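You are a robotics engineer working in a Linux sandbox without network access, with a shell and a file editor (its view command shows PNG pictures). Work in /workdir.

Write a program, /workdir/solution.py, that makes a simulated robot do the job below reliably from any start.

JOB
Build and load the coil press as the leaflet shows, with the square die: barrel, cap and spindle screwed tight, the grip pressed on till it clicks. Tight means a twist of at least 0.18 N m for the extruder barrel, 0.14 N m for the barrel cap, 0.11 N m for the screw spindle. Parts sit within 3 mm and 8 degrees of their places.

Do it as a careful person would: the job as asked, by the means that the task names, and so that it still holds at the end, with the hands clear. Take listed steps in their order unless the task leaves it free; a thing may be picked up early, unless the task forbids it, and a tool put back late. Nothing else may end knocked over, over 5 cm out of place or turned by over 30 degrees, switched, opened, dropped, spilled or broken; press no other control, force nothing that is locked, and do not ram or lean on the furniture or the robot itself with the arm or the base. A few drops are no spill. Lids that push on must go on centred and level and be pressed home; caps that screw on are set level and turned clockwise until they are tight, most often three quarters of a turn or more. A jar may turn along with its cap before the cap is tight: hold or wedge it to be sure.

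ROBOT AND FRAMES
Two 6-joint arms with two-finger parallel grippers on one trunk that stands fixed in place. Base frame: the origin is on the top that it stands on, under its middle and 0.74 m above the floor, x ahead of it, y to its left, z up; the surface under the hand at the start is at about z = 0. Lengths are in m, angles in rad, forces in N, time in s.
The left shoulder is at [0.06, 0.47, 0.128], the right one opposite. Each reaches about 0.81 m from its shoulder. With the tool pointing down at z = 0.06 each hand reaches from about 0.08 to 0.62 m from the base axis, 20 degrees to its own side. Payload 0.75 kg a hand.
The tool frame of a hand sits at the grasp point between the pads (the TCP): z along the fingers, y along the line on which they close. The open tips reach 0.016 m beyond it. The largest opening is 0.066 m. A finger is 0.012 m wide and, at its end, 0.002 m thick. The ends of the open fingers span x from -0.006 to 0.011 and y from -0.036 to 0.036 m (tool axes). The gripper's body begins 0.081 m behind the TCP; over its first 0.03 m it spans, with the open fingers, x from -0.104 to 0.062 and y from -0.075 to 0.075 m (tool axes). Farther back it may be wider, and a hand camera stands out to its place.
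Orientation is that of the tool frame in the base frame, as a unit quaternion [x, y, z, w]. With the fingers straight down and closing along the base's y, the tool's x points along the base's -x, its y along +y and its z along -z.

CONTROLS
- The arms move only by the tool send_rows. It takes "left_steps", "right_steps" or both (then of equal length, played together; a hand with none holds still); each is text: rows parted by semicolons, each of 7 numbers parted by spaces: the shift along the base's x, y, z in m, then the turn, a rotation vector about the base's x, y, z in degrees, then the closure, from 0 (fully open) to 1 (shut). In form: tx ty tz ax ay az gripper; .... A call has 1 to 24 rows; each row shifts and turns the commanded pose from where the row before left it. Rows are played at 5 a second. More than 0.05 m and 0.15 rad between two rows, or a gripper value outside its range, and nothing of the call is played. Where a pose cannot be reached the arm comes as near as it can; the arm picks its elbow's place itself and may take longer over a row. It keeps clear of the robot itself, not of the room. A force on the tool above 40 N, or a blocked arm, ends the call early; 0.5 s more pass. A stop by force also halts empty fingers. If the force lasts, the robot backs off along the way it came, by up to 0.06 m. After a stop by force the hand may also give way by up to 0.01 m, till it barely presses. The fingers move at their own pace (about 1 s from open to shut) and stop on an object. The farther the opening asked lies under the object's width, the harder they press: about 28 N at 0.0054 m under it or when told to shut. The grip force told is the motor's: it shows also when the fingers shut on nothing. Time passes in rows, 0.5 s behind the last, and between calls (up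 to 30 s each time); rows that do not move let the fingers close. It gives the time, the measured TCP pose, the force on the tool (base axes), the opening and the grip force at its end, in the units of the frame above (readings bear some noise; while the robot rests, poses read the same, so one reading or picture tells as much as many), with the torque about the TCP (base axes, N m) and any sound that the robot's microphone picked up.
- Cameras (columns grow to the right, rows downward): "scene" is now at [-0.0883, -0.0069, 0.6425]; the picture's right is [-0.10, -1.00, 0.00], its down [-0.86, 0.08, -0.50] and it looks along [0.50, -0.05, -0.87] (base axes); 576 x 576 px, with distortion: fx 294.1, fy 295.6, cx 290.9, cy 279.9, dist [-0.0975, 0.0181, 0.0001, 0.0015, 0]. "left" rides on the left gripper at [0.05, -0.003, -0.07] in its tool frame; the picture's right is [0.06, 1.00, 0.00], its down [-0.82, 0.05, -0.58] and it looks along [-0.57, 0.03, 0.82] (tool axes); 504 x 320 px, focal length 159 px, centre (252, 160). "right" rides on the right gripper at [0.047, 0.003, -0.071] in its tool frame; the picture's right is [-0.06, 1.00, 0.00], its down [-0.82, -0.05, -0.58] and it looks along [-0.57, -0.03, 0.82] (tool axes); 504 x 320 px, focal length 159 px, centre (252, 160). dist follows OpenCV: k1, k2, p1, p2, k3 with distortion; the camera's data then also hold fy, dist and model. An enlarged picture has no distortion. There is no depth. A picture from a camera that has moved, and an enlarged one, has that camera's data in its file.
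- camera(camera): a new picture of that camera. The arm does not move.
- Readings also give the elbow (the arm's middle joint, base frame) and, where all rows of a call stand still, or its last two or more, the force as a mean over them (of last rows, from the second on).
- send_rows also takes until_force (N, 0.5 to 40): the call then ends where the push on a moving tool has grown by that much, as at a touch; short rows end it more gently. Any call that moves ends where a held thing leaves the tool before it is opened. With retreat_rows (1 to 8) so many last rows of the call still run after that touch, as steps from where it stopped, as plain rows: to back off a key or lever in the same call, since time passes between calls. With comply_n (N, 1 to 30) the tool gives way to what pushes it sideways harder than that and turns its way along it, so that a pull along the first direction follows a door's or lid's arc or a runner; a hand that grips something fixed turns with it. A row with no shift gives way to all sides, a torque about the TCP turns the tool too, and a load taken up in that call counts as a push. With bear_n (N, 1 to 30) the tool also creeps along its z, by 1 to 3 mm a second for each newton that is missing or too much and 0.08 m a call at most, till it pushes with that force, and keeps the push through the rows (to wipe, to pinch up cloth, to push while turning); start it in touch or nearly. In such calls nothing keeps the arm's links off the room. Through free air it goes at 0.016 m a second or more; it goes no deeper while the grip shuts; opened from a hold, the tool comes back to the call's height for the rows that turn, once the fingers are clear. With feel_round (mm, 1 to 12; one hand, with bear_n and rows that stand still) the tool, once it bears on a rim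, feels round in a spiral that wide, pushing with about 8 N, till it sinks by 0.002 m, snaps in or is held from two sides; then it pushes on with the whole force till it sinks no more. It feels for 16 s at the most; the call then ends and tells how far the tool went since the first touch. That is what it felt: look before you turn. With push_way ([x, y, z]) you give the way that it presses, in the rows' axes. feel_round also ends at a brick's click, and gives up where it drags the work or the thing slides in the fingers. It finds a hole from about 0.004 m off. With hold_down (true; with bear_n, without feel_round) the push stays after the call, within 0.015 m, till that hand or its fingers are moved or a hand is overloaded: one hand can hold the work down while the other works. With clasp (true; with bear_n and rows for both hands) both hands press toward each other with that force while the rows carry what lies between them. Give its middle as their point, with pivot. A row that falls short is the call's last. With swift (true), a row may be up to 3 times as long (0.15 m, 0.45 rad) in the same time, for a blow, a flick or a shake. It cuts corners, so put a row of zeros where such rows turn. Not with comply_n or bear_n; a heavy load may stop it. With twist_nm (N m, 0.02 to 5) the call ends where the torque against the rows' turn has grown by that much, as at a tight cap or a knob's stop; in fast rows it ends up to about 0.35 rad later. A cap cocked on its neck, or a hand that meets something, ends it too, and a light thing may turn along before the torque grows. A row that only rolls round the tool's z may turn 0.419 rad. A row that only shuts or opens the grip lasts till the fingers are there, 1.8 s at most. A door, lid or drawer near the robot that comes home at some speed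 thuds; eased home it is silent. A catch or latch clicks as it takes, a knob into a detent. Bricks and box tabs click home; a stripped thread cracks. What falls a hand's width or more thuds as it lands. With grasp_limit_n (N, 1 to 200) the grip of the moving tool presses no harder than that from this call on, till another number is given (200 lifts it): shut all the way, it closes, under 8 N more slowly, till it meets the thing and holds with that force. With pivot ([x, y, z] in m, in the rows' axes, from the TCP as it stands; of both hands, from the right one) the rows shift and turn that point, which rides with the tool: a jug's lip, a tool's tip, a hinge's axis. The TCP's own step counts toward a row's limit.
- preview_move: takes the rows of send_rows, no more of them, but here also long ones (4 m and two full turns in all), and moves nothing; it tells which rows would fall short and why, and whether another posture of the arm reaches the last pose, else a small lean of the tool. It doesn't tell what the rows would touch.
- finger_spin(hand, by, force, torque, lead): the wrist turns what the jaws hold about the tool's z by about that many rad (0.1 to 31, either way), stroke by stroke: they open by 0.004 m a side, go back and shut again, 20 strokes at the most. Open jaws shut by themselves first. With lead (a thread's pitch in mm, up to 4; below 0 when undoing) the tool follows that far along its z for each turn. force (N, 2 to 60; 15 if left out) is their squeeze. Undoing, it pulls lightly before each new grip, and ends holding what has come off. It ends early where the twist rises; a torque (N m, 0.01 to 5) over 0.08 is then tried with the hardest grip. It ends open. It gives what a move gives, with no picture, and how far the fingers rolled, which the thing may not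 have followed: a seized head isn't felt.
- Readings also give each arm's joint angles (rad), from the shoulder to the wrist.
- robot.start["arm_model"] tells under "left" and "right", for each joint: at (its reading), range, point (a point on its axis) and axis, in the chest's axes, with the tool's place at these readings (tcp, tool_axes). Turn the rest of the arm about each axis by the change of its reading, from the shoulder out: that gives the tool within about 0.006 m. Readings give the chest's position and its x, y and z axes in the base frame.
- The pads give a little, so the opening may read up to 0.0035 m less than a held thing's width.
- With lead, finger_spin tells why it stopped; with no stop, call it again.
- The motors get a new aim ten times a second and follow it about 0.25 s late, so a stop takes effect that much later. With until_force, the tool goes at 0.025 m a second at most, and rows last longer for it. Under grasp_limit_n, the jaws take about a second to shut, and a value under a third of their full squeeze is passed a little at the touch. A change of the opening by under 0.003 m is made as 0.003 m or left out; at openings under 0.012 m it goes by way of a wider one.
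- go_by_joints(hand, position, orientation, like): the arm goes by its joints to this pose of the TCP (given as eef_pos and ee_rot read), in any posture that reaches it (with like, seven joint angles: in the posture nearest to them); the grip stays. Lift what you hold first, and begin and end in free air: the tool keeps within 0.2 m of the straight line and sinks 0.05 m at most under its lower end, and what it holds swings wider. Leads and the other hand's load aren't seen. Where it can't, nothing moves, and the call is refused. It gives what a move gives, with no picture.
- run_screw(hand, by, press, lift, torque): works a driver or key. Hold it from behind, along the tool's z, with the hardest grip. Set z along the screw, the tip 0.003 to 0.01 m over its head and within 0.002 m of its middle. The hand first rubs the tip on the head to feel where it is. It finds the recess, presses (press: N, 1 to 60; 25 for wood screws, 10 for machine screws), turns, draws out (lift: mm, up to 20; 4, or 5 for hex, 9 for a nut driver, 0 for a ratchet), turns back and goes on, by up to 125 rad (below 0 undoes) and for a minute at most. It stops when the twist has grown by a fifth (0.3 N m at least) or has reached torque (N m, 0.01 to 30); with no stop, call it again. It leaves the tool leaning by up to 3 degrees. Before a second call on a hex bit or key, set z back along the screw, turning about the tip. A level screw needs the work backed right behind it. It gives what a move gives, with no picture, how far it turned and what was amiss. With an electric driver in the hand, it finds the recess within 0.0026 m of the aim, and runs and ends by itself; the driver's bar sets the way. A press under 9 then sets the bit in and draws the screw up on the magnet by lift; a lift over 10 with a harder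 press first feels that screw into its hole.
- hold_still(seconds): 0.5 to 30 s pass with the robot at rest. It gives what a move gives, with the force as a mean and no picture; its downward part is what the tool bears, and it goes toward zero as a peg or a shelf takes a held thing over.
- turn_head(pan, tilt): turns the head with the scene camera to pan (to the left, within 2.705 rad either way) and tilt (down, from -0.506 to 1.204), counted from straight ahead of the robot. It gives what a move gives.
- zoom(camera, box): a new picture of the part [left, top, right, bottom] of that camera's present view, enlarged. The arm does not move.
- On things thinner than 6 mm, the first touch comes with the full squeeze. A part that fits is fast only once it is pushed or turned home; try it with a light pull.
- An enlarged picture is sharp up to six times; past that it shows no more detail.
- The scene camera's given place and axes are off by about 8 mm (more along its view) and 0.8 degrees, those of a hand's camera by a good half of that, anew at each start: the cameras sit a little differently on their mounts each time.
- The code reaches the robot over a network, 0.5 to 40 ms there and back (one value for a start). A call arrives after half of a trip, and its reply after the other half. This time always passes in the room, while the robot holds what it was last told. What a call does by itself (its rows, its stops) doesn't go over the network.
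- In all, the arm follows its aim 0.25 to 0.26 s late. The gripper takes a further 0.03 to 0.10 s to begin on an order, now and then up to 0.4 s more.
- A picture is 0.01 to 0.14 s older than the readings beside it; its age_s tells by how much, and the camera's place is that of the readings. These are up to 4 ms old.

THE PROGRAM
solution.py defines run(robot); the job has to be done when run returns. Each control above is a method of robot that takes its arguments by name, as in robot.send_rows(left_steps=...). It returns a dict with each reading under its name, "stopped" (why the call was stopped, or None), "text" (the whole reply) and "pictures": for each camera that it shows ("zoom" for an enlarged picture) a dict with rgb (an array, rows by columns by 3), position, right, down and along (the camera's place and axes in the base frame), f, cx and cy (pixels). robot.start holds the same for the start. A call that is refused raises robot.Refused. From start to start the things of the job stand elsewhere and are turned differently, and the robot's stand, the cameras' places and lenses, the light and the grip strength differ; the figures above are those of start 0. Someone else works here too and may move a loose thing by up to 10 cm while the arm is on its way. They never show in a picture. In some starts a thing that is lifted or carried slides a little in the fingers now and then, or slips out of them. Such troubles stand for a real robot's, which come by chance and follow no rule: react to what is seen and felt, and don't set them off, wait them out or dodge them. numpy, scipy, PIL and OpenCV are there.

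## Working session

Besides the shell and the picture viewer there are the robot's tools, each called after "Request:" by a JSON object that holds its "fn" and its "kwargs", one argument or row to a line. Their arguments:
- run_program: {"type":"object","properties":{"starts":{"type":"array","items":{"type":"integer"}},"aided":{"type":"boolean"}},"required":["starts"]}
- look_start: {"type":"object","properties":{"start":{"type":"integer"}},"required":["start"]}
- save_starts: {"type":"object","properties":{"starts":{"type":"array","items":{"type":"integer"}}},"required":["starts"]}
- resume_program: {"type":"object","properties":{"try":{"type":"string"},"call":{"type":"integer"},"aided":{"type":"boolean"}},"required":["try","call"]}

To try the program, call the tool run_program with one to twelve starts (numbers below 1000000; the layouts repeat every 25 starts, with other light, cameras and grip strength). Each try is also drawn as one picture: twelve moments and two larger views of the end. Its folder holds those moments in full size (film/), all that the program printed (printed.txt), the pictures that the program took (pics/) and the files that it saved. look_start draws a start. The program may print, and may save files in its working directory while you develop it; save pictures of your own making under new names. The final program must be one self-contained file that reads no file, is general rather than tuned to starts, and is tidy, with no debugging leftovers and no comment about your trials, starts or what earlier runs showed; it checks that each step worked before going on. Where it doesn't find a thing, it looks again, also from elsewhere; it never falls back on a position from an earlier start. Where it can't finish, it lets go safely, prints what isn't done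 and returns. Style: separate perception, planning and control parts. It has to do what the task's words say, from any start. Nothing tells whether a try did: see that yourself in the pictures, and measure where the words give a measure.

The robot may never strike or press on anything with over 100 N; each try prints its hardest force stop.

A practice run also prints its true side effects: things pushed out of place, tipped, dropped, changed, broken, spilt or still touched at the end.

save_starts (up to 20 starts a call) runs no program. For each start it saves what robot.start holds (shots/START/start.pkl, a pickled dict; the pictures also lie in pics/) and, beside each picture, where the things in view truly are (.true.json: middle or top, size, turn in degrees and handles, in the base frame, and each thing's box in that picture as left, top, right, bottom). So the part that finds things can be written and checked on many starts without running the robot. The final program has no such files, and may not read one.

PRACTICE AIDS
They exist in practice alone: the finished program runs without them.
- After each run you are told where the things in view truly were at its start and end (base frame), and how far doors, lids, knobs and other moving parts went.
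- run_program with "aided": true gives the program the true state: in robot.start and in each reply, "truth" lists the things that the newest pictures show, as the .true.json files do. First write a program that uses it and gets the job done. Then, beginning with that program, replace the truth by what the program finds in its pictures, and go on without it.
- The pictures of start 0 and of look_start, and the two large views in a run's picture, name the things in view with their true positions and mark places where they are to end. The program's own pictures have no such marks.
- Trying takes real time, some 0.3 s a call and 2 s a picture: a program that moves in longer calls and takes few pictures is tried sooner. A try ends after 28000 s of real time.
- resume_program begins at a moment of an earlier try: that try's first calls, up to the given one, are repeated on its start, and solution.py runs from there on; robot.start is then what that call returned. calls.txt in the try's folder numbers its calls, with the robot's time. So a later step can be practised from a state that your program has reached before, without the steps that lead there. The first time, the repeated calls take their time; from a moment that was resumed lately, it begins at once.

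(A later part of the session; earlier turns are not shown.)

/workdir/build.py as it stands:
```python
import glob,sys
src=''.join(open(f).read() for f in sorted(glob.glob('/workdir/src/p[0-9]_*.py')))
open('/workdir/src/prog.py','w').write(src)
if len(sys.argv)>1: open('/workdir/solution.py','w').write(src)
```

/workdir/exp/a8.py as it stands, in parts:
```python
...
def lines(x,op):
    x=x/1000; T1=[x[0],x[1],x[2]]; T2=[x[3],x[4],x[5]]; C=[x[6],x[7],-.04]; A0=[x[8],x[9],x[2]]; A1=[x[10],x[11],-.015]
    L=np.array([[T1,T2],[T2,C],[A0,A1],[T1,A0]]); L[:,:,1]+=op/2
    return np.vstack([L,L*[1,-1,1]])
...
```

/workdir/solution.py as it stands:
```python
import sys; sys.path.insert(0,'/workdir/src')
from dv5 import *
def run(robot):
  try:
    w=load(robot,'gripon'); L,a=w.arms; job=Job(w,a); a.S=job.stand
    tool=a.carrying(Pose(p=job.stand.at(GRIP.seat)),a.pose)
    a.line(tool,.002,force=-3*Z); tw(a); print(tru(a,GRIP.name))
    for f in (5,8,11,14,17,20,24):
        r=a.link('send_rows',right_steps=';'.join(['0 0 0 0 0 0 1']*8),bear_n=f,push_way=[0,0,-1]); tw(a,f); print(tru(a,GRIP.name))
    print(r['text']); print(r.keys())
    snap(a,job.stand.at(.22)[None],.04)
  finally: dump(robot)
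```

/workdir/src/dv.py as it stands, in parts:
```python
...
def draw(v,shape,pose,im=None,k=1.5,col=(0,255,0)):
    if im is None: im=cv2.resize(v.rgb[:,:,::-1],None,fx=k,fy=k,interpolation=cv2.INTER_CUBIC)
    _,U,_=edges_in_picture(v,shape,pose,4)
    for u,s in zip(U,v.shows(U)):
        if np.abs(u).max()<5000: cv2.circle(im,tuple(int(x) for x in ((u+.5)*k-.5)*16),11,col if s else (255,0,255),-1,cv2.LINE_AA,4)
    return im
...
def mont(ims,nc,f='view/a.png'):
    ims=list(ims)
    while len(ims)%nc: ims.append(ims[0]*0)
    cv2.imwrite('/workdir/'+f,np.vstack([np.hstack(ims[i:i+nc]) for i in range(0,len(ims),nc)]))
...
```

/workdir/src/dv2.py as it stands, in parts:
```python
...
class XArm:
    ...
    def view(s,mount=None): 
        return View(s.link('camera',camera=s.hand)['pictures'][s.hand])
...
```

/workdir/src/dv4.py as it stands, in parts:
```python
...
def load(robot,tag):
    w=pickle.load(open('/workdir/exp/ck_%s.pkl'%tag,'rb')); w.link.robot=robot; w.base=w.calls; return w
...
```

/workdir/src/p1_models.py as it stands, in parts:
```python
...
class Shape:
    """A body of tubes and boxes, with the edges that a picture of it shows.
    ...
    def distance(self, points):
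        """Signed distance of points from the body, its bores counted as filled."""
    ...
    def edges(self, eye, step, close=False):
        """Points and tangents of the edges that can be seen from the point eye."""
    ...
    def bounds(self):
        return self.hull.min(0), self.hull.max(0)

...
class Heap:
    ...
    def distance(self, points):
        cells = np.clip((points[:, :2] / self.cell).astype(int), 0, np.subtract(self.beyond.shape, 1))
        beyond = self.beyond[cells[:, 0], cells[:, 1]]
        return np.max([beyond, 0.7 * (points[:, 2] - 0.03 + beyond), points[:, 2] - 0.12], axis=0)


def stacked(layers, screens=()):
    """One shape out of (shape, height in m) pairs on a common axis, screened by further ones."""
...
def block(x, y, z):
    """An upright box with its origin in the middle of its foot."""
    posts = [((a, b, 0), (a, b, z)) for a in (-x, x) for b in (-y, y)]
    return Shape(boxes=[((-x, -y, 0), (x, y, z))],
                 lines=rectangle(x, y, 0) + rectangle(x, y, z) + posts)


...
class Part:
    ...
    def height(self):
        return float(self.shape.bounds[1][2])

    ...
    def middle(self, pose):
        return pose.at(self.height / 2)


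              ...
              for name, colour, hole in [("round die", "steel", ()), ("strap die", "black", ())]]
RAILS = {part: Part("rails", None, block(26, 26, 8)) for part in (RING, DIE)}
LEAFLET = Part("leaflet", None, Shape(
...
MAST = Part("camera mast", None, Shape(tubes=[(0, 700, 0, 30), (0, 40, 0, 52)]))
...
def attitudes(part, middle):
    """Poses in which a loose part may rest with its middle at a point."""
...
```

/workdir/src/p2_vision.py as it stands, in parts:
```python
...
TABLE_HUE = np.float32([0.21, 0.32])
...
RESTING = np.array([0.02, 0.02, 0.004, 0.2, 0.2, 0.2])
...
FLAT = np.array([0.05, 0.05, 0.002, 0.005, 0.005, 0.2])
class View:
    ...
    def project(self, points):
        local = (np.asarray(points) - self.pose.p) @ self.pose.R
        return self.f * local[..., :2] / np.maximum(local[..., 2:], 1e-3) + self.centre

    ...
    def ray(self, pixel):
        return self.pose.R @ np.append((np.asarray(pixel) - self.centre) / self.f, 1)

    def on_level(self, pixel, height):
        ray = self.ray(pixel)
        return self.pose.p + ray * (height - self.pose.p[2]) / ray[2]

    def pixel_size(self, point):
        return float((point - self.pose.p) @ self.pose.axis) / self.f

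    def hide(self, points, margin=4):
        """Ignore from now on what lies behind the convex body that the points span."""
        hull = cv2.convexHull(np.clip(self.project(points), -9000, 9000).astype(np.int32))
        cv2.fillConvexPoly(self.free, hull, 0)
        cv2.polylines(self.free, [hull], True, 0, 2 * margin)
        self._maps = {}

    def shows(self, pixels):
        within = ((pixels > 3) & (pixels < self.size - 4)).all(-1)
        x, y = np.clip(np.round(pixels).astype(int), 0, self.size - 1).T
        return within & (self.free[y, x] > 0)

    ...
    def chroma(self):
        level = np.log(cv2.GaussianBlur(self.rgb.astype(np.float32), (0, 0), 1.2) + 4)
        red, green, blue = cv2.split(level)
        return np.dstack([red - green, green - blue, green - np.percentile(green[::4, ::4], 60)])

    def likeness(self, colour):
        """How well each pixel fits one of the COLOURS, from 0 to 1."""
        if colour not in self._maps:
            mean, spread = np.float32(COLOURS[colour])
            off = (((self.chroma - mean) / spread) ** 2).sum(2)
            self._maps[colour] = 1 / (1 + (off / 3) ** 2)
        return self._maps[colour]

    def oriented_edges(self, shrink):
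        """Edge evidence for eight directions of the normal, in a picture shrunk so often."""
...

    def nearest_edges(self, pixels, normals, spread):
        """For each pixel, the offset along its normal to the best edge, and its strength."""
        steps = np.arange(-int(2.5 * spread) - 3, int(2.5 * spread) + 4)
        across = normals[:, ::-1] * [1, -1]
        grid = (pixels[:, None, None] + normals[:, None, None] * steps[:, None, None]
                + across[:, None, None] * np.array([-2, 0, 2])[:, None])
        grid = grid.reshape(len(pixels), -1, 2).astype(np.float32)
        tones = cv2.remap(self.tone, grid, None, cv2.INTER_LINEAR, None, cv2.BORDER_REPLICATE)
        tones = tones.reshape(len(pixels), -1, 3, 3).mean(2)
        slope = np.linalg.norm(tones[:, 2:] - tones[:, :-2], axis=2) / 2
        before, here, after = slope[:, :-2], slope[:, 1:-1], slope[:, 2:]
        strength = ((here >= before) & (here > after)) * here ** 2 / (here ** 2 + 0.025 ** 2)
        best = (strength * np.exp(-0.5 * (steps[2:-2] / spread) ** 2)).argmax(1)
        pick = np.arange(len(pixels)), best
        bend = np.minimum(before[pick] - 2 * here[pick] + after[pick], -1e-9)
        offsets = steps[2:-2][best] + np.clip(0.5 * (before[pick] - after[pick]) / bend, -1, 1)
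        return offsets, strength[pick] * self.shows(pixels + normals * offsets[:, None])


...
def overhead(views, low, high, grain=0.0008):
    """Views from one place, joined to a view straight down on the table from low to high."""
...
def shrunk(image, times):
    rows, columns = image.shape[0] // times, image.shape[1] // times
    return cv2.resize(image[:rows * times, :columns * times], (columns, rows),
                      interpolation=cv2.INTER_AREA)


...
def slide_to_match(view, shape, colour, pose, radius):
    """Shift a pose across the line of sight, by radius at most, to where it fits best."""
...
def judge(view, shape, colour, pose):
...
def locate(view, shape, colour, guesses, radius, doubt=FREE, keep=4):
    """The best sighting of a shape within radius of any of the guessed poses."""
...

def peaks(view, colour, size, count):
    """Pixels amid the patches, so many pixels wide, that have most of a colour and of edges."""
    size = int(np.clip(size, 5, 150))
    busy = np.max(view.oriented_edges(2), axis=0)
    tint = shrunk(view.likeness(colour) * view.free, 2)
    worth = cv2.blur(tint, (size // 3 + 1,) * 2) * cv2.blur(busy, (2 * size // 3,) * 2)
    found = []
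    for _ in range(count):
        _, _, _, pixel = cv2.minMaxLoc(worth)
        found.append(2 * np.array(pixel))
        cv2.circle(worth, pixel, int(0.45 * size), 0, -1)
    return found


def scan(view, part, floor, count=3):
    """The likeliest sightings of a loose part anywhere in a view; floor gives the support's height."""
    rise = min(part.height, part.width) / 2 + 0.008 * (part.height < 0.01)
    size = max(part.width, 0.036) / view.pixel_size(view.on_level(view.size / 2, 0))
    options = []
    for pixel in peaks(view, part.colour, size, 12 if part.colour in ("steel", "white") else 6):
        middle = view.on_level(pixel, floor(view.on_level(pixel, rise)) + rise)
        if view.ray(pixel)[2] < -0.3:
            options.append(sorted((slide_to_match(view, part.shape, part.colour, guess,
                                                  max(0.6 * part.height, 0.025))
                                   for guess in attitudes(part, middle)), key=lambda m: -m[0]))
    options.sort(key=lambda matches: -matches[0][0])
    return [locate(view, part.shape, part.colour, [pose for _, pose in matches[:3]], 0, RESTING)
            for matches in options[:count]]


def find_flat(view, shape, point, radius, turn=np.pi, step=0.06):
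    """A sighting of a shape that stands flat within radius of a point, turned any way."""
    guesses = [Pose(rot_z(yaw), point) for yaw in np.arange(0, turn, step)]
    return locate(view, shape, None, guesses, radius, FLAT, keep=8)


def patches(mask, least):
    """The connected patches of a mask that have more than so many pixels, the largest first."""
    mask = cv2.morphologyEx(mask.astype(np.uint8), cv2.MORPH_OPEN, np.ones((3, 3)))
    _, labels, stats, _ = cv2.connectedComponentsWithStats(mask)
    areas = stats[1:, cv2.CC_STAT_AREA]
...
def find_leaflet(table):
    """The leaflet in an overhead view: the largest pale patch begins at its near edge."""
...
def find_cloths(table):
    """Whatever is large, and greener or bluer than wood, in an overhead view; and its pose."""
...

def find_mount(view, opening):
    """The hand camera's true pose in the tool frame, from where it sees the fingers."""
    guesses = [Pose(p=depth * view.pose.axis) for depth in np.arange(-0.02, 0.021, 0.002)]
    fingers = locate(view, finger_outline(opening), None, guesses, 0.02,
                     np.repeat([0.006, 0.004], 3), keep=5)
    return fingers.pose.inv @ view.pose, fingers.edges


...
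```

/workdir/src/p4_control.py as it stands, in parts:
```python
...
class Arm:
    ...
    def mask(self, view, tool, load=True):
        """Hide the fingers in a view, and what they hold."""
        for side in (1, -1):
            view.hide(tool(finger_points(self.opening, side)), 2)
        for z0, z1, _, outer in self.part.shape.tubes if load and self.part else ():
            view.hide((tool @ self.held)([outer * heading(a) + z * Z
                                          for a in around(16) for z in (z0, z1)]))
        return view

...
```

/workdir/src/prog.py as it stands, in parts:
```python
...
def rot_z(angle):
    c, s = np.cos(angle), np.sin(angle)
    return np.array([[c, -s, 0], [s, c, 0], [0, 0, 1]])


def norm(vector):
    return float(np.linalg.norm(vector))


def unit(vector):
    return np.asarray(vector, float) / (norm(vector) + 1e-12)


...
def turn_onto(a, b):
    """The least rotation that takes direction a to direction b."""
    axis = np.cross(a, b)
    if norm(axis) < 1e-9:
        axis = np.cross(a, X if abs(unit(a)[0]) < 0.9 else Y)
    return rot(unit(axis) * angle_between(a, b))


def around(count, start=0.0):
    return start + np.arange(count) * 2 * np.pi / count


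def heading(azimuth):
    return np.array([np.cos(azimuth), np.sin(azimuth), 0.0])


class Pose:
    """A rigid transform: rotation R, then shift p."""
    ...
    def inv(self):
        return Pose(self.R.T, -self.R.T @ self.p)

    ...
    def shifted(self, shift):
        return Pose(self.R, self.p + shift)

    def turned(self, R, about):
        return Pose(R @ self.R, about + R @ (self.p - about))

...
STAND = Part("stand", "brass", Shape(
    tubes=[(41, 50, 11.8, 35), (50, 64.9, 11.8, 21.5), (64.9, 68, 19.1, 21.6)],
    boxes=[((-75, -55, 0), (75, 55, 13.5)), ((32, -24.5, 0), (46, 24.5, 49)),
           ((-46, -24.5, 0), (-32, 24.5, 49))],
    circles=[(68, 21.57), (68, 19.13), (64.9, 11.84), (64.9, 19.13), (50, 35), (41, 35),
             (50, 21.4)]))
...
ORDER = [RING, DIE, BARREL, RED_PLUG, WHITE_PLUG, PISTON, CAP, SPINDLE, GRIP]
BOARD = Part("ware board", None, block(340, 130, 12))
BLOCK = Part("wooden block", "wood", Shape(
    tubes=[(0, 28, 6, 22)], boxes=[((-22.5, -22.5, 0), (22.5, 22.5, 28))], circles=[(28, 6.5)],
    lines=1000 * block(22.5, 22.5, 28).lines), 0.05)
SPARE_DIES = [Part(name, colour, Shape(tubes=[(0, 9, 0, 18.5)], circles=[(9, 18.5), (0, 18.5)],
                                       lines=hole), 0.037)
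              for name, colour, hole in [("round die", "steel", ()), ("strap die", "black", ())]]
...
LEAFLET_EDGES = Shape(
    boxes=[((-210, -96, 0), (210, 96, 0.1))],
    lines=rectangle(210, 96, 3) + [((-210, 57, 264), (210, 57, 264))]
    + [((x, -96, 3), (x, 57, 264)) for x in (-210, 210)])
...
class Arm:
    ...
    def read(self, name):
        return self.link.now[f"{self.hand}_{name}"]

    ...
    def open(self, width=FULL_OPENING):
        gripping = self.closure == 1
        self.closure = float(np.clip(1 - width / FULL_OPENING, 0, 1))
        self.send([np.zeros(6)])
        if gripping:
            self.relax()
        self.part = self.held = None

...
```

View /workdir/view/a.png

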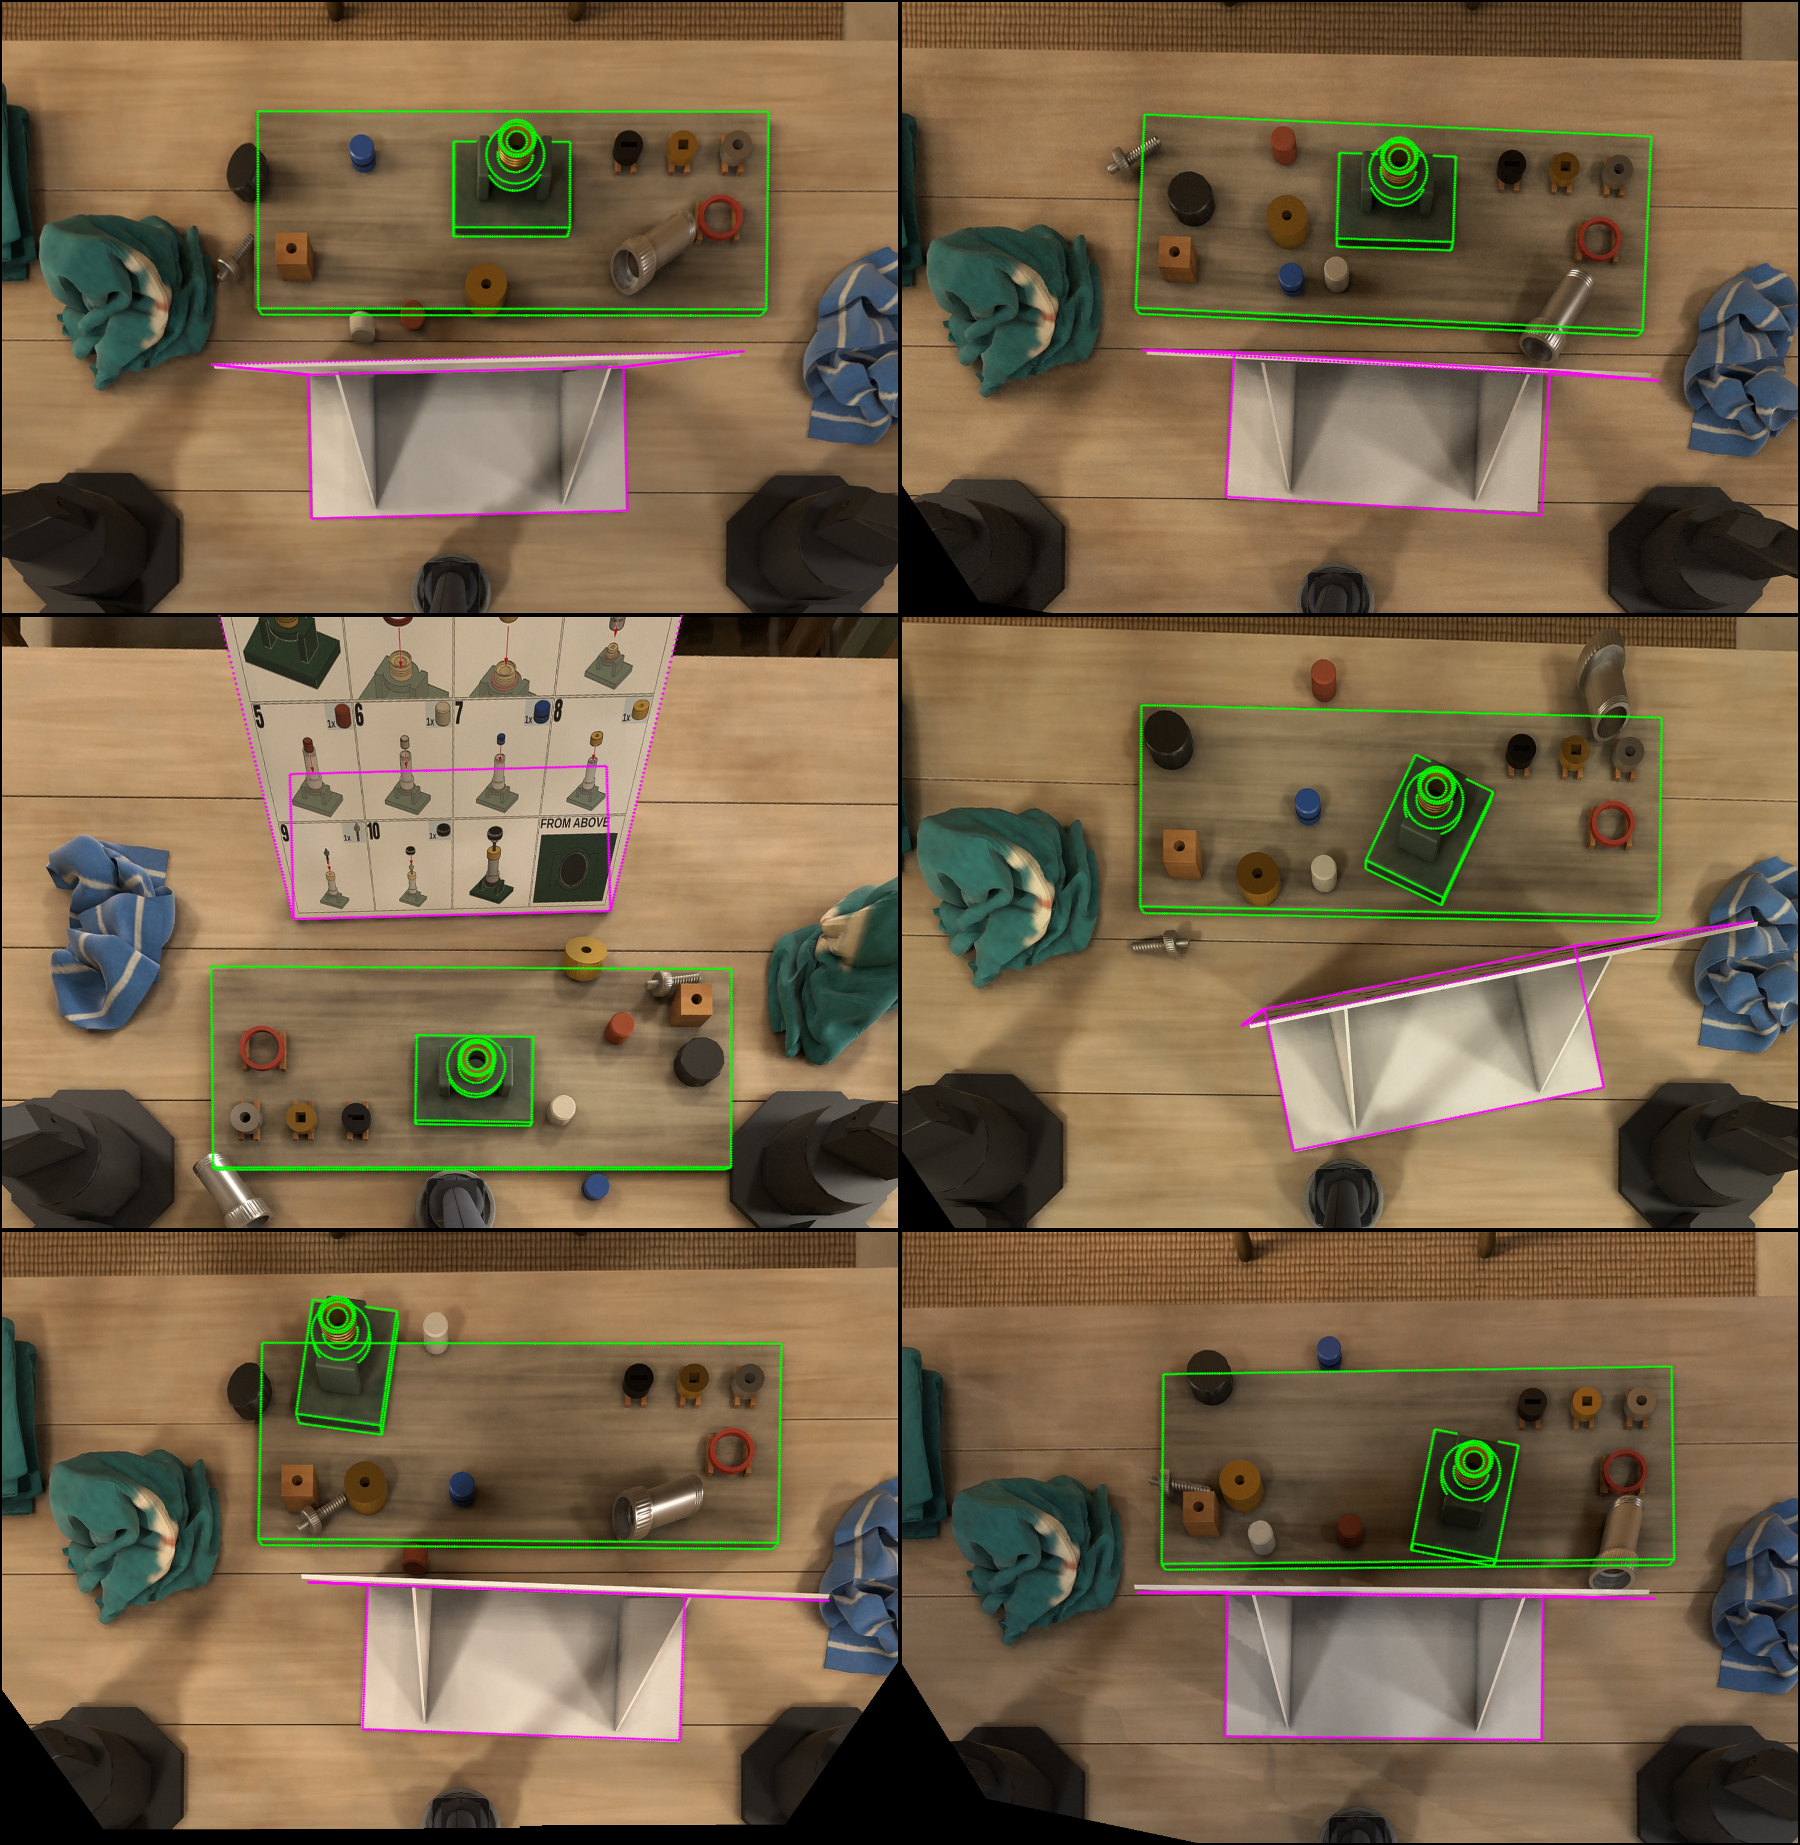

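```bash
cd /workdir; python - <<'E'
p='src/p2_vision.py'; s=open(p).read()
s=s.replace('''def find_mount(''','''def find_stand(table, press, floor):
    """The stand in an overhead view, by its green foot and the shape that rises from it."""
    outline = stacked([(press, 0), (block(75, 55, 13.5), 0)])
    feet = [table.on_level(pixel, 0.03) for pixel in peaks(table, "green", 110, 2)]
    return max((find_flat(table, outline, [*foot[:2], floor(foot)], 0.04, step=0.13) for foot in feet),
               key=lambda seen: seen.score)


def sort_out(sightings):
    """One pose for each part out of its sightings, no two parts in one place."""
    places = {}
    for part, seen in sorted(sightings, key=lambda pair: -pair[1].score):
        core = seen.pose(part.shape.core)
        if part not in places and seen.score > 0.25 and all(
                (other.shape.distance(pose.inv(core)) < 0).mean() < 0.2
                and (part.shape.distance(seen.pose.inv(pose(other.shape.core))) < 0).mean() < 0.2
                for other, pose in places.items()):
            places[part] = seen.pose
    return places


def find_mount(''')
open(p,'w').write(s)
E
python build.py; cat > exp/h4.py <<'E'
import sys; sys.path.insert(0,'/workdir/src')
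from dv import *
ims=[]
for s in (0,3,8,10,15,17):
    v0=pickle.load(open(f'runs/033_start{s}/table.pkl','rb'))
    T={t['name']:t for t in json.load(open(f'shots/{s}/pics/000_scene.true.json'))['things']}
    t=time.time()
    lo,hi=(-0.02,-0.6),(0.8,0.6)
    v=overhead([v0],lo,hi); c=overhead([v0],lo,hi,0.003)
    B=find_flat(c,BOARD.shape,np.array([.39,0,0]),.33); B=locate(v,BOARD.shape,None,[B.pose],.005); 
    eye=v0.pose.p; R=turn_onto(B.pose.axis,Z); fix=Pose().turned(R,eye); fix=fix.shifted(-fix(B.pose.p)[2]*Z); v0.pose=fix@v0.pose; Bp=fix@B.pose
    v=overhead([v0],lo,hi); c=overhead([v0],lo,hi,0.003)
    floor=lambda p: BOARD.height*bool((np.abs(Bp.inv(p)[:2])<BOARD.shape.bounds[1][:2]).all())
    L=find_leaflet(c); ends_=L.pose(LEAFLET_EDGES.lines)
    for u in (v,c): u.hide(ends_[:4].reshape(-1,3),2); u.hide(ends_[4:].reshape(-1,3),2)
    S=find_stand(v,STAND.shape,floor)
    for u in (v,c):
        u.hide(S.pose(STAND.shape.hull),1)
        for y in (-.47,.47): u.hide(np.array([[.05,y,z]+.1*heading(a) for a in around(12) for z in (0,.03)]+[[.05,y,.3]]))
        u.hide(np.array([[0,0,z]+.05*heading(a) for a in around(12) for z in (0,.1)]))
    C,Cp=find_cloths(c); t1=time.time()
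    sight=[(p,x) for p in ORDER+SPARE_DIES+[BLOCK] for x in scan(v,p,floor)]; pl=sort_out(sight); t2=time.time()
    e0=S.pose.p-T['extruder stand']['centre']; e0[2]=0
    print(s,'stand',e0*1000,'board',(Bp.p-T['coil press ware board']['centre']-e0)[:2]*1000,'leaf',(L.pose.p-T['coil press leaflet']['centre']-e0)[:2]*1000,'t %.0f %.0f'%(t1-t,t2-t1))
    im=draw(v,BOARD.shape,Bp,k=.6); o=[]
    for p in ORDER+SPARE_DIES+[BLOCK]:
        sc=sorted((x.score for q,x in sight if q is p),reverse=True)
        if p in pl: draw(v,p.shape,pl[p],im,.6)
        o.append('%s %s %s'%(p.name.split()[-1][:4],np.round((p.middle(pl[p])-e0-T[p.name]['centre'])*1000).astype(int) if p in pl and p.name in T else p in pl,np.array(sc[:2])))
    print('   ','; '.join(o))
    g=np.array([v.on_level((x/.6,y/.6),0) for x in range(0,900,6) for y in range(0,600,6)]); ins=C.shape.distance(Cp.inv(g))<0
    for u in v.project(g[ins]): cv2.circle(im,tuple(int(a*.6) for a in u),1,(0,0,255))
    ims.append(im)
mont(ims,2)
E
python exp/h4.py
```

```text
0 stand [ 4.71 -2.44  0.  ] board [-1.83 -1.72] leaf [-0.62  1.43] t 5 12
    ring [-2  0 -2] [0.82 0.82]; die [-4  1  1] [0.71 0.41]; barr [-1  1 -2] [0.7 0.7]; plug [ 3  1 -5] [0.72 0.24]; plug [ 3  1 -4] [0.55 0.31]; pist [ 0 -1 -1] [0.86 0.38]; cap [ 1  1 -3] [0.82 0.4 ]; spin [-30 105   2] [0.42 0.38]; grip [ 9  2 -9] [0.54 0.39]; die False [0.47 0.47]; die [-41 500   1] [0.43 0.36]; bloc True [0.48 0.41]
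3 stand [-2.74 14.46  0.  ] board [-0.91  1.38] leaf [-0.48  3.15] t 4 13
    ring [-4 -1 -1] [0.87 0.87]; die [-5 -1  1] [0.83 0.36]; barr [-11   5   1] [0.53 0.52]; plug [1 0 1] [0.82 0.82]; plug [1 1 0] [0.63 0.35]; pist [1 1 1] [0.78 0.43]; cap [1 0 0] [0.84 0.39]; spin [-4 -2  9] [0.59 0.59]; grip [2 0 2] [0.61 0.42]; die False [0.55 0.51]; die False [0.46 0.43]; bloc True [0.46 0.46]
8 stand [ 2.87 -5.83  0.  ] board [-2.19  7.82] leaf [-9.47  1.23] t 4 11
    ring [-2  6  3] [0.81 0.81]; die [-3  5  3] [0.77 0.45]; barr [32 -1  1] [0.48 0.35]; plug [-2 -3  1] [0.76 0.25]; plug [ 2 -6  0] [0.7  0.27]; pist [-4 -6  2] [0.74 0.39]; cap [ 3 -3 -5] [0.78 0.38]; spin [-3 -2  2] [0.51 0.39]; grip [-2 -6  0] [0.62 0.44]; die [-4  7  3] [0.8  0.75]; die [-4  3  3] [0.79 0.37]; bloc True [0.52 0.4 ]
10 stand [13.53 -4.47  0.  ] board [-1.59  1.31] leaf [-2.77  2.07] t 3 11
    ring [-3  0 -1] [0.89 0.89]; die [-5  1  1] [0.83 0.37]; barr [-136  -31    3] [0.37 0.36]; plug [0 0 1] [0.85 0.85]; plug [0 1 0] [0.78 0.34]; pist [-219 -532  -12] [0.46 0.35]; cap [1 1 0] [0.87 0.36]; spin [3 5 2] [0.56 0.38]; grip [2 0 2] [0.54 0.34]; die [35 28  2] [0.52 0.48]; die [  -6 -139    1] [0.73 0.38]; bloc True [0.52 0.47]
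15 stand [ 6.35 -5.23  0.  ] board [-5.3  -0.07] leaf [-5.58  0.68] t 4 12
    ring [-6 -1  0] [0.88 0.88]; die [-8 -1  1] [0.85 0.33]; barr [-6 -1  1] [0.68 0.68]; plug [-3  1 -2] [0.8 0.8]; plug [  7   0 -10] [0.79 0.79]; pist [-4  0  1] [0.79 0.4 ]; cap [-4  0  0] [0.91 0.36]; spin [-5  1  2] [0.62 0.62]; grip [ 4  2 -7] [0.58 0.42]; die False [0.5  0.41]; die [ -11 -141    1] [0.74 0.36]; bloc True [0.47 0.46]
17 stand [-35.79   4.85   0.  ] board [-36.55   7.8 ] leaf [-4.49 11.03] t 3 12
    ring [-9  1  0] [0.85 0.85]; die [-13   3   1] [0.83 0.55]; barr [-7  0  2] [0.52 0.52]; plug [  62 -365    0] [0.26 0.24]; plug [ -2 277 -12] [0.38 0.32]; pist [-11   3   0] [0.78 0.41]; cap [295 -78 -12] [0.41 0.41]; spin [-130   38  -10] [0.49 0.37]; grip [  4   6 -10] [0.49 0.31]; die False [0.55 0.37]; die [ 28 413   1] [0.5  0.29]; bloc True [0.45 0.4 ]
```

View /workdir/view/a.png

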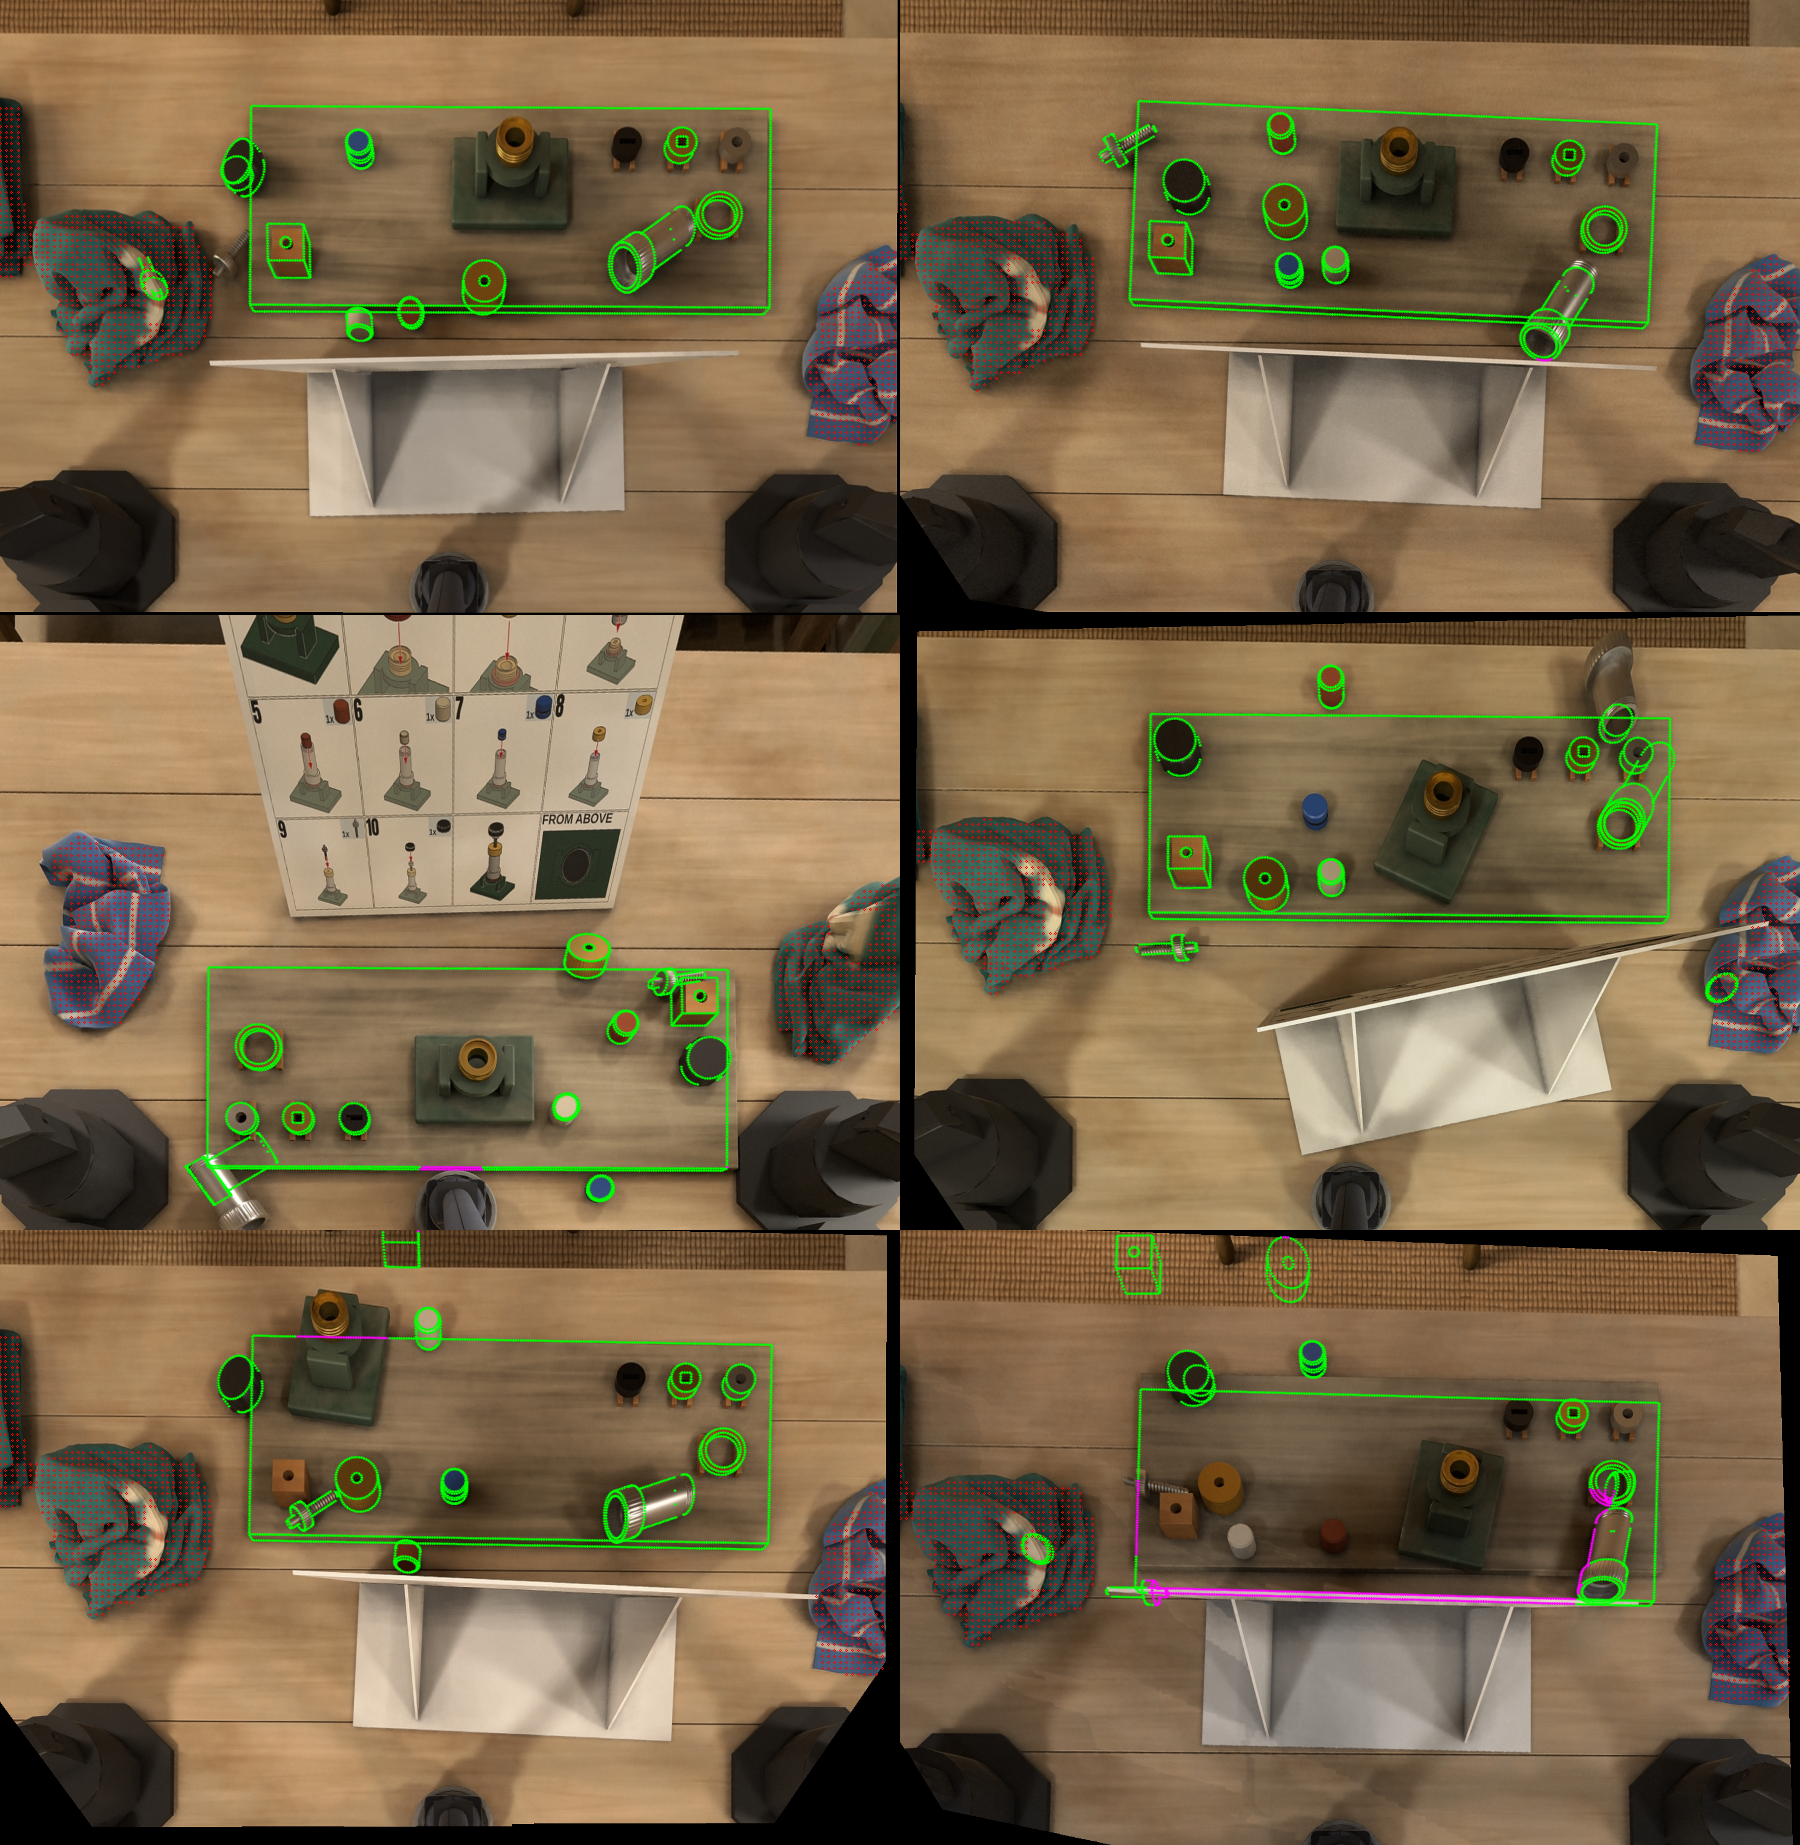

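```bash
cd /workdir; python - <<'E'
p='src/p2_vision.py'; s=open(p).read()
a=s.index('def peaks('); b=s.index('def find_mount(')
s=s[:a]+'''def peaks(view, colour, size, count):
    """Pixels amid the patches, so many pixels wide, that have most of a colour and of edges."""
    size = int(np.clip(size, 5, 150))
    tint = shrunk(view.likeness(colour) * view.free, 2)
    worth = cv2.blur(tint, (size // 3 + 1,) * 2) * cv2.blur(view.busy(), (2 * size // 3,) * 2)
    found = []
    for _ in range(count):
        _, _, _, pixel = cv2.minMaxLoc(worth)
        found.append(2 * np.array(pixel))
        cv2.circle(worth, pixel, int(0.45 * size), 0, -1)
    return found


def scan(view, part, floor, count=3):
    """The likeliest sightings of a loose part anywhere in a view; floor gives the support's height."""
    rise = min(part.height, part.width) / 2 + 0.008 * (part.height < 0.01)
    size = max(part.width, 0.036) / view.pixel_size(view.on_level(view.size / 2, 0))
    options = []
    for pixel in peaks(view, part.colour, size, 12 if part.colour in ("steel", "white") else 6):
        middle = view.on_level(pixel, floor(view.on_level(pixel, rise)) + rise)
        if view.ray(pixel)[2] < -0.3:
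            options.append(sorted((slide_to_match(view, part.shape, part.colour, guess,
                                                  max(0.6 * part.height, 0.025))
                                   for guess in attitudes(part, middle)), key=lambda m: -m[0]))
    options.sort(key=lambda matches: -matches[0][0])
    return [locate(view, part.shape, part.colour, [pose for _, pose in matches[:4]], 0, RESTING)
            for matches in options[:count]]


def find_parts(view, parts, floor, refuted=()):
    """Poses of loose parts in a view, other than the (part, point) pairs known to be false.

    The parts that stand out most claim their places first and are then hidden.
    """
    places = {}
    for round_ in range(3):
        sightings = [(part, seen) for part in parts for seen in scan(view, part, floor)
                     ] if False else [
            (part, seen) for part in parts if part not in places
            and (round_ or part.colour != "steel") for seen in scan(view, part, floor)]
        claimed = []
        for part, seen in sorted(sightings, key=lambda pair: -pair[1].score):
            outline = view.project(seen.pose(part.shape.core))
            if (part not in places and seen.score > (0.6, 0.5, 0.3)[round_]
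                    and view.shows(outline).mean() > 0.6
                    and all(other is not part or norm(part.middle(seen.pose) - point) > 0.02
                            for other, point in refuted)):
                places[part] = seen.pose
                view.hide_body(part.shape, seen.pose, 2)
    return places


def find_flat(view, shape, point, radius, step=0.06):
    """A sighting of a shape that stands flat within radius of a point, turned by up to a half turn."""
    guesses = [Pose(rot_z(yaw), point) for yaw in np.arange(0, np.pi, step)]
    return locate(view, shape, None, guesses, radius, FLAT, keep=8)


def patches(mask, least):
    """The connected patches of a mask that have more than so many pixels, the largest first."""
    mask = cv2.morphologyEx(mask.astype(np.uint8), cv2.MORPH_OPEN, np.ones((3, 3)))
    _, labels, stats, _ = cv2.connectedComponentsWithStats(mask)
    areas = stats[1:, cv2.CC_STAT_AREA]
    return [labels == 1 + i for i in np.argsort(-areas) if areas[i] > least]


def leaflet_faces(pose):
    """The corners of the leaflet's foot and of its sheet."""
    return np.split(pose(LEAFLET_EDGES.lines.reshape(-1, 3)), [8])


def find_leaflet(table):
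    """The leaflet's pose in a coarse overhead view, where it is the largest pale patch."""
    redness, yellowness = cv2.split(table.chroma[..., :2] - TABLE_HUE)
    pale = patches((redness + yellowness < -0.1) & (redness > -0.22) & (table.free > 0), 2000)
    if not pale:
        return None

    def misfit(pose):
        drawn = np.zeros(table.free.shape, np.uint8)
        for face in leaflet_faces(pose):
            cv2.fillConvexPoly(drawn, cv2.convexHull(table.project(face).astype(np.int32)), 1)
        return (drawn != pale[0]).sum()

    below = table.pose.p * [1, 1, 0]
    ways = np.array([table.on_level(pixel, 0) for pixel in np.argwhere(pale[0])[::10, ::-1]]) - below
    middle = below + unit(ways.mean(0)) * (np.linalg.norm(ways, axis=1).min() + 0.096)
    guesses = [slide_to_match(table, LEAFLET_EDGES, None, Pose(rot_z(yaw), middle), 0.08)[1]
               for yaw in around(100)]
    return locate(table, LEAFLET_EDGES, None, sorted(guesses, key=misfit)[:4], 0, FLAT).pose


def find_stand(table, press, floor):
    """The stand in an overhead view, by its green foot and the shape that rises from it."""
    outline = stacked([(press, 0), (block(75, 55, 13.5), 0)])
    feet = [table.on_level(pixel, 0.03) for pixel in peaks(table, "green", 110, 2)]
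    return max((find_flat(table, outline, [*foot[:2], floor(foot)], 0.04, 0.13) for foot in feet),
               key=lambda seen: seen.score)


def find_clutter(table):
    """Masks of the cloths, greener or bluer than wood, and of the rug beyond the table's edge."""
    cloths, rug = np.zeros((2, *table.free.shape), np.uint8)
    for patch in patches((table.chroma[..., 0] < TABLE_HUE[0] - 0.25) & (table.free > 0), 4000):
        closed = cv2.morphologyEx(patch.astype(np.uint8), cv2.MORPH_CLOSE, np.ones((35, 35)))
        cv2.drawContours(cloths, cv2.findContours(closed, cv2.RETR_EXTERNAL,
                                                  cv2.CHAIN_APPROX_SIMPLE)[0], -1, 1, -1)
    busy = cv2.resize(cv2.blur(table.busy(), (12, 12)), table.size)
    for patch in patches((busy > 0.4) & (cloths == 0), 20000):
        rug[patch] = 1
    return cloths, rug


'''+s[b:]
s=s.replace('''        sightings = [(part, seen) for part in parts for seen in scan(view, part, floor)
                     ] if False else [
            (part, seen) for part in parts if part not in places
            and (round_ or part.colour != "steel") for seen in scan(view, part, floor)]
        claimed = []
''','''        sightings = [(part, seen) for part in parts
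                     if part not in places and (round_ or part.colour != "steel")
                     for seen in scan(view, part, floor)]
''')
s=s.replace('''    def shows(self, pixels):''','''    def hide_body(self, shape, pose, margin=4):
        for z0, z1, _, outer in shape.tubes:
            self.hide(pose([outer * heading(a) + z * Z for a in around(16) for z in (z0, z1)]), margin)
        for box in shape.boxes:
            self.hide(pose(list(product(*box.T))), margin)

    def hide_mask(self, mask, margin=4):
        self.free[cv2.dilate(mask, np.ones((2 * margin + 1,) * 2)) > 0] = 0
        self._maps = {}

    def shows(self, pixels):''')
s=s.replace('''    def nearest_edges(''','''    def busy(self):
        """Edge evidence of any direction, in a picture of half the size."""
        return np.max(self.oriented_edges(2), axis=0) * (shrunk(self.free, 2) > 0)

    def nearest_edges(''')
s=s.replace('''        return np.dstack([red - green, green - blue, green - np.percentile(green[::4, ::4], 60)])''','''        light = np.maximum(green - np.percentile(green[::4, ::4], 60), -1.4)
        return np.dstack([red - green, green - blue, light]).astype(np.float32)''')
open(p,'w').write(s)
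p='src/p1_models.py'; s=open(p).read()
a=s.index('SPARE_DIES'); b=s.index('RAILS = {')
s=s[:a]+'''ROUND_DIE = Part("round die", "steel", Shape(
    tubes=[(0, 9, 0, 18.5)], circles=[(9, 18.5), (0, 18.5), (9, 6.5)]), 0.037)
STRAP_DIE = Part("strap die", "black", Shape(
    tubes=[(0, 9, 0, 18.5)], circles=[(9, 18.5), (0, 18.5)]), 0.037)
BYSTANDERS = [BLOCK, ROUND_DIE, STRAP_DIE]
'''+s[b:]
open(p,'w').write(s)
p='src/p4_control.py'; s=open(p).read()
s=s.replace('''        for z0, z1, _, outer in self.part.shape.tubes if load and self.part else ():
            view.hide((tool @ self.held)([outer * heading(a) + z * Z
                                          for a in around(16) for z in (z0, z1)]))
''','''        if load and self.part:
            view.hide_body(self.part.shape, tool @ self.held)
''')
open(p,'w').write(s)
E
python build.py; cat > exp/h4.py <<'E'
import sys; sys.path.insert(0,'/workdir/src')
from dv import *
ims=[]
for s in (0,3,8,10,15,17):
    v0=pickle.load(open(f'runs/033_start{s}/table.pkl','rb'))
    T={t['name']:t for t in json.load(open(f'shots/{s}/pics/000_scene.true.json'))['things']}
    t=time.time()
    lo,hi=(-0.02,-0.6),(0.8,0.6)
    v=overhead([v0],lo,hi); c=overhead([v0],lo,hi,0.003)
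    Lp=find_leaflet(c)
    for u in (v,c):
        for f in leaflet_faces(Lp): u.hide(f,3)
    B=find_flat(c,BOARD.shape,np.array([.39,0,0]),.33); B=locate(v,BOARD.shape,None,[B.pose],.005); 
    eye=v0.pose.p; R=turn_onto(B.pose.axis,Z); fix=Pose().turned(R,eye); fix=fix.shifted(-fix(B.pose.p)[2]*Z); v0.pose=fix@v0.pose; Bp=fix@B.pose
    v=overhead([v0],lo,hi); c=overhead([v0],lo,hi,0.003)
    floor=lambda p: BOARD.height*bool((np.abs(Bp.inv(p)[:2])<BOARD.shape.bounds[1][:2]).all())
    Lp=find_leaflet(c)
    for f in leaflet_faces(Lp): v.hide(f,6)
    S=find_stand(v,STAND.shape,floor)
    v.hide_body(STAND.shape,S.pose)
    for y in (-.47,.47): v.hide(np.array([[.05,y,z]+.11*heading(a) for a in around(12) for z in (0,.03)]+[[.05,y,.3]]))
    v.hide_body(MAST.shape,Pose())
    cl,rug=find_clutter(v); v.hide_mask(cl|rug); t1=time.time(); free=v.free.copy()
    pl=find_parts(v,ORDER+BYSTANDERS,floor); t2=time.time(); v.free=free
    e0=S.pose.p-T['extruder stand']['centre']; e0[2]=0
    print(s,'stand',e0*1000,'board',(Bp.p-T['coil press ware board']['centre']-e0)[:2]*1000,'leaf',(Lp.p-T['coil press leaflet']['centre']-e0)[:2]*1000,'t %.0f %.0f'%(t1-t,t2-t1))
    im=draw(v,BOARD.shape,Bp,k=.6); o=[]
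    im[cv2.resize(free,im.shape[1::-1])==0]//=2
    for p in ORDER+BYSTANDERS:
        if p in pl: draw(v,p.shape,pl[p],im,.6)
        o.append('%s %s %.2f'%(p.name.split()[-1][:4],np.round((p.middle(pl[p])-e0-T[p.name]['centre'])*1000).astype(int) if p in pl and p.name in T else p in pl,judge(v,p.shape,p.colour,pl[p]).score if p in pl else 0))
    print('   ','; '.join(o))
    ims.append(im)
mont(ims,2)
E
python exp/h4.py
```

```text
0 stand [ 4.71 -2.44  0.  ] board [-1.83 -1.72] leaf [-0.6   1.45] t 4 23
    ring False 0.00; die False 0.00; barr False 0.00; plug False 0.00; plug [-202   88   -4] 0.32; pist False 0.00; cap False 0.00; spin [-320  105    2] 0.53; grip False 0.00; bloc False 0.00; die False 0.00; die False 0.00
3 stand [-2.74 14.46  0.  ] board [-0.91  1.38] leaf [-0.46  2.85] t 3 30
    ring False 0.00; die False 0.00; barr False 0.00; plug False 0.00; plug False 0.00; pist False 0.00; cap False 0.00; spin [-533 -636   -3] 0.47; grip False 0.00; bloc False 0.00; die False 0.00; die False 0.00
8 stand [ 2.87 -5.83  0.  ] board [-2.19  7.82] leaf [-9.46  1.24] t 4 27
    ring False 0.00; die False 0.00; barr [  77 -578    5] 0.32; plug False 0.00; plug False 0.00; pist [-4 -6  2] 0.74; cap False 0.00; spin [-238  176    2] 0.33; grip False 0.00; bloc False 0.00; die False 0.00; die False 0.00
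10 stand [13.53 -4.47  0.  ] board [-1.59  1.31] leaf [-2.76  1.96] t 4 29
    ring False 0.00; die False 0.00; barr False 0.00; plug False 0.00; plug [-125 -348  -12] 0.36; pist [-121 -548  -12] 0.38; cap False 0.00; spin [-208  159    2] 0.48; grip False 0.00; bloc False 0.00; die False 0.00; die False 0.00
15 stand [ 6.35 -5.23  0.  ] board [-5.3  -0.07] leaf [-1.88  0.58] t 5 30
    ring False 0.00; die False 0.00; barr False 0.00; plug False 0.00; plug False 0.00; pist [-225 -544  -12] 0.31; cap False 0.00; spin [ -84 -617  -10] 0.33; grip False 0.00; bloc False 0.00; die False 0.00; die False 0.00
17 stand [-8.21 -3.36  0.  ] board [-3.39  0.96] leaf [0.15 1.79] t 4 31
    ring False 0.00; die False 0.00; barr False 0.00; plug False 0.00; plug False 0.00; pist False 0.00; cap False 0.00; spin [-123 -578    2] 0.43; grip False 0.00; bloc False 0.00; die False 0.00; die False 0.00
```

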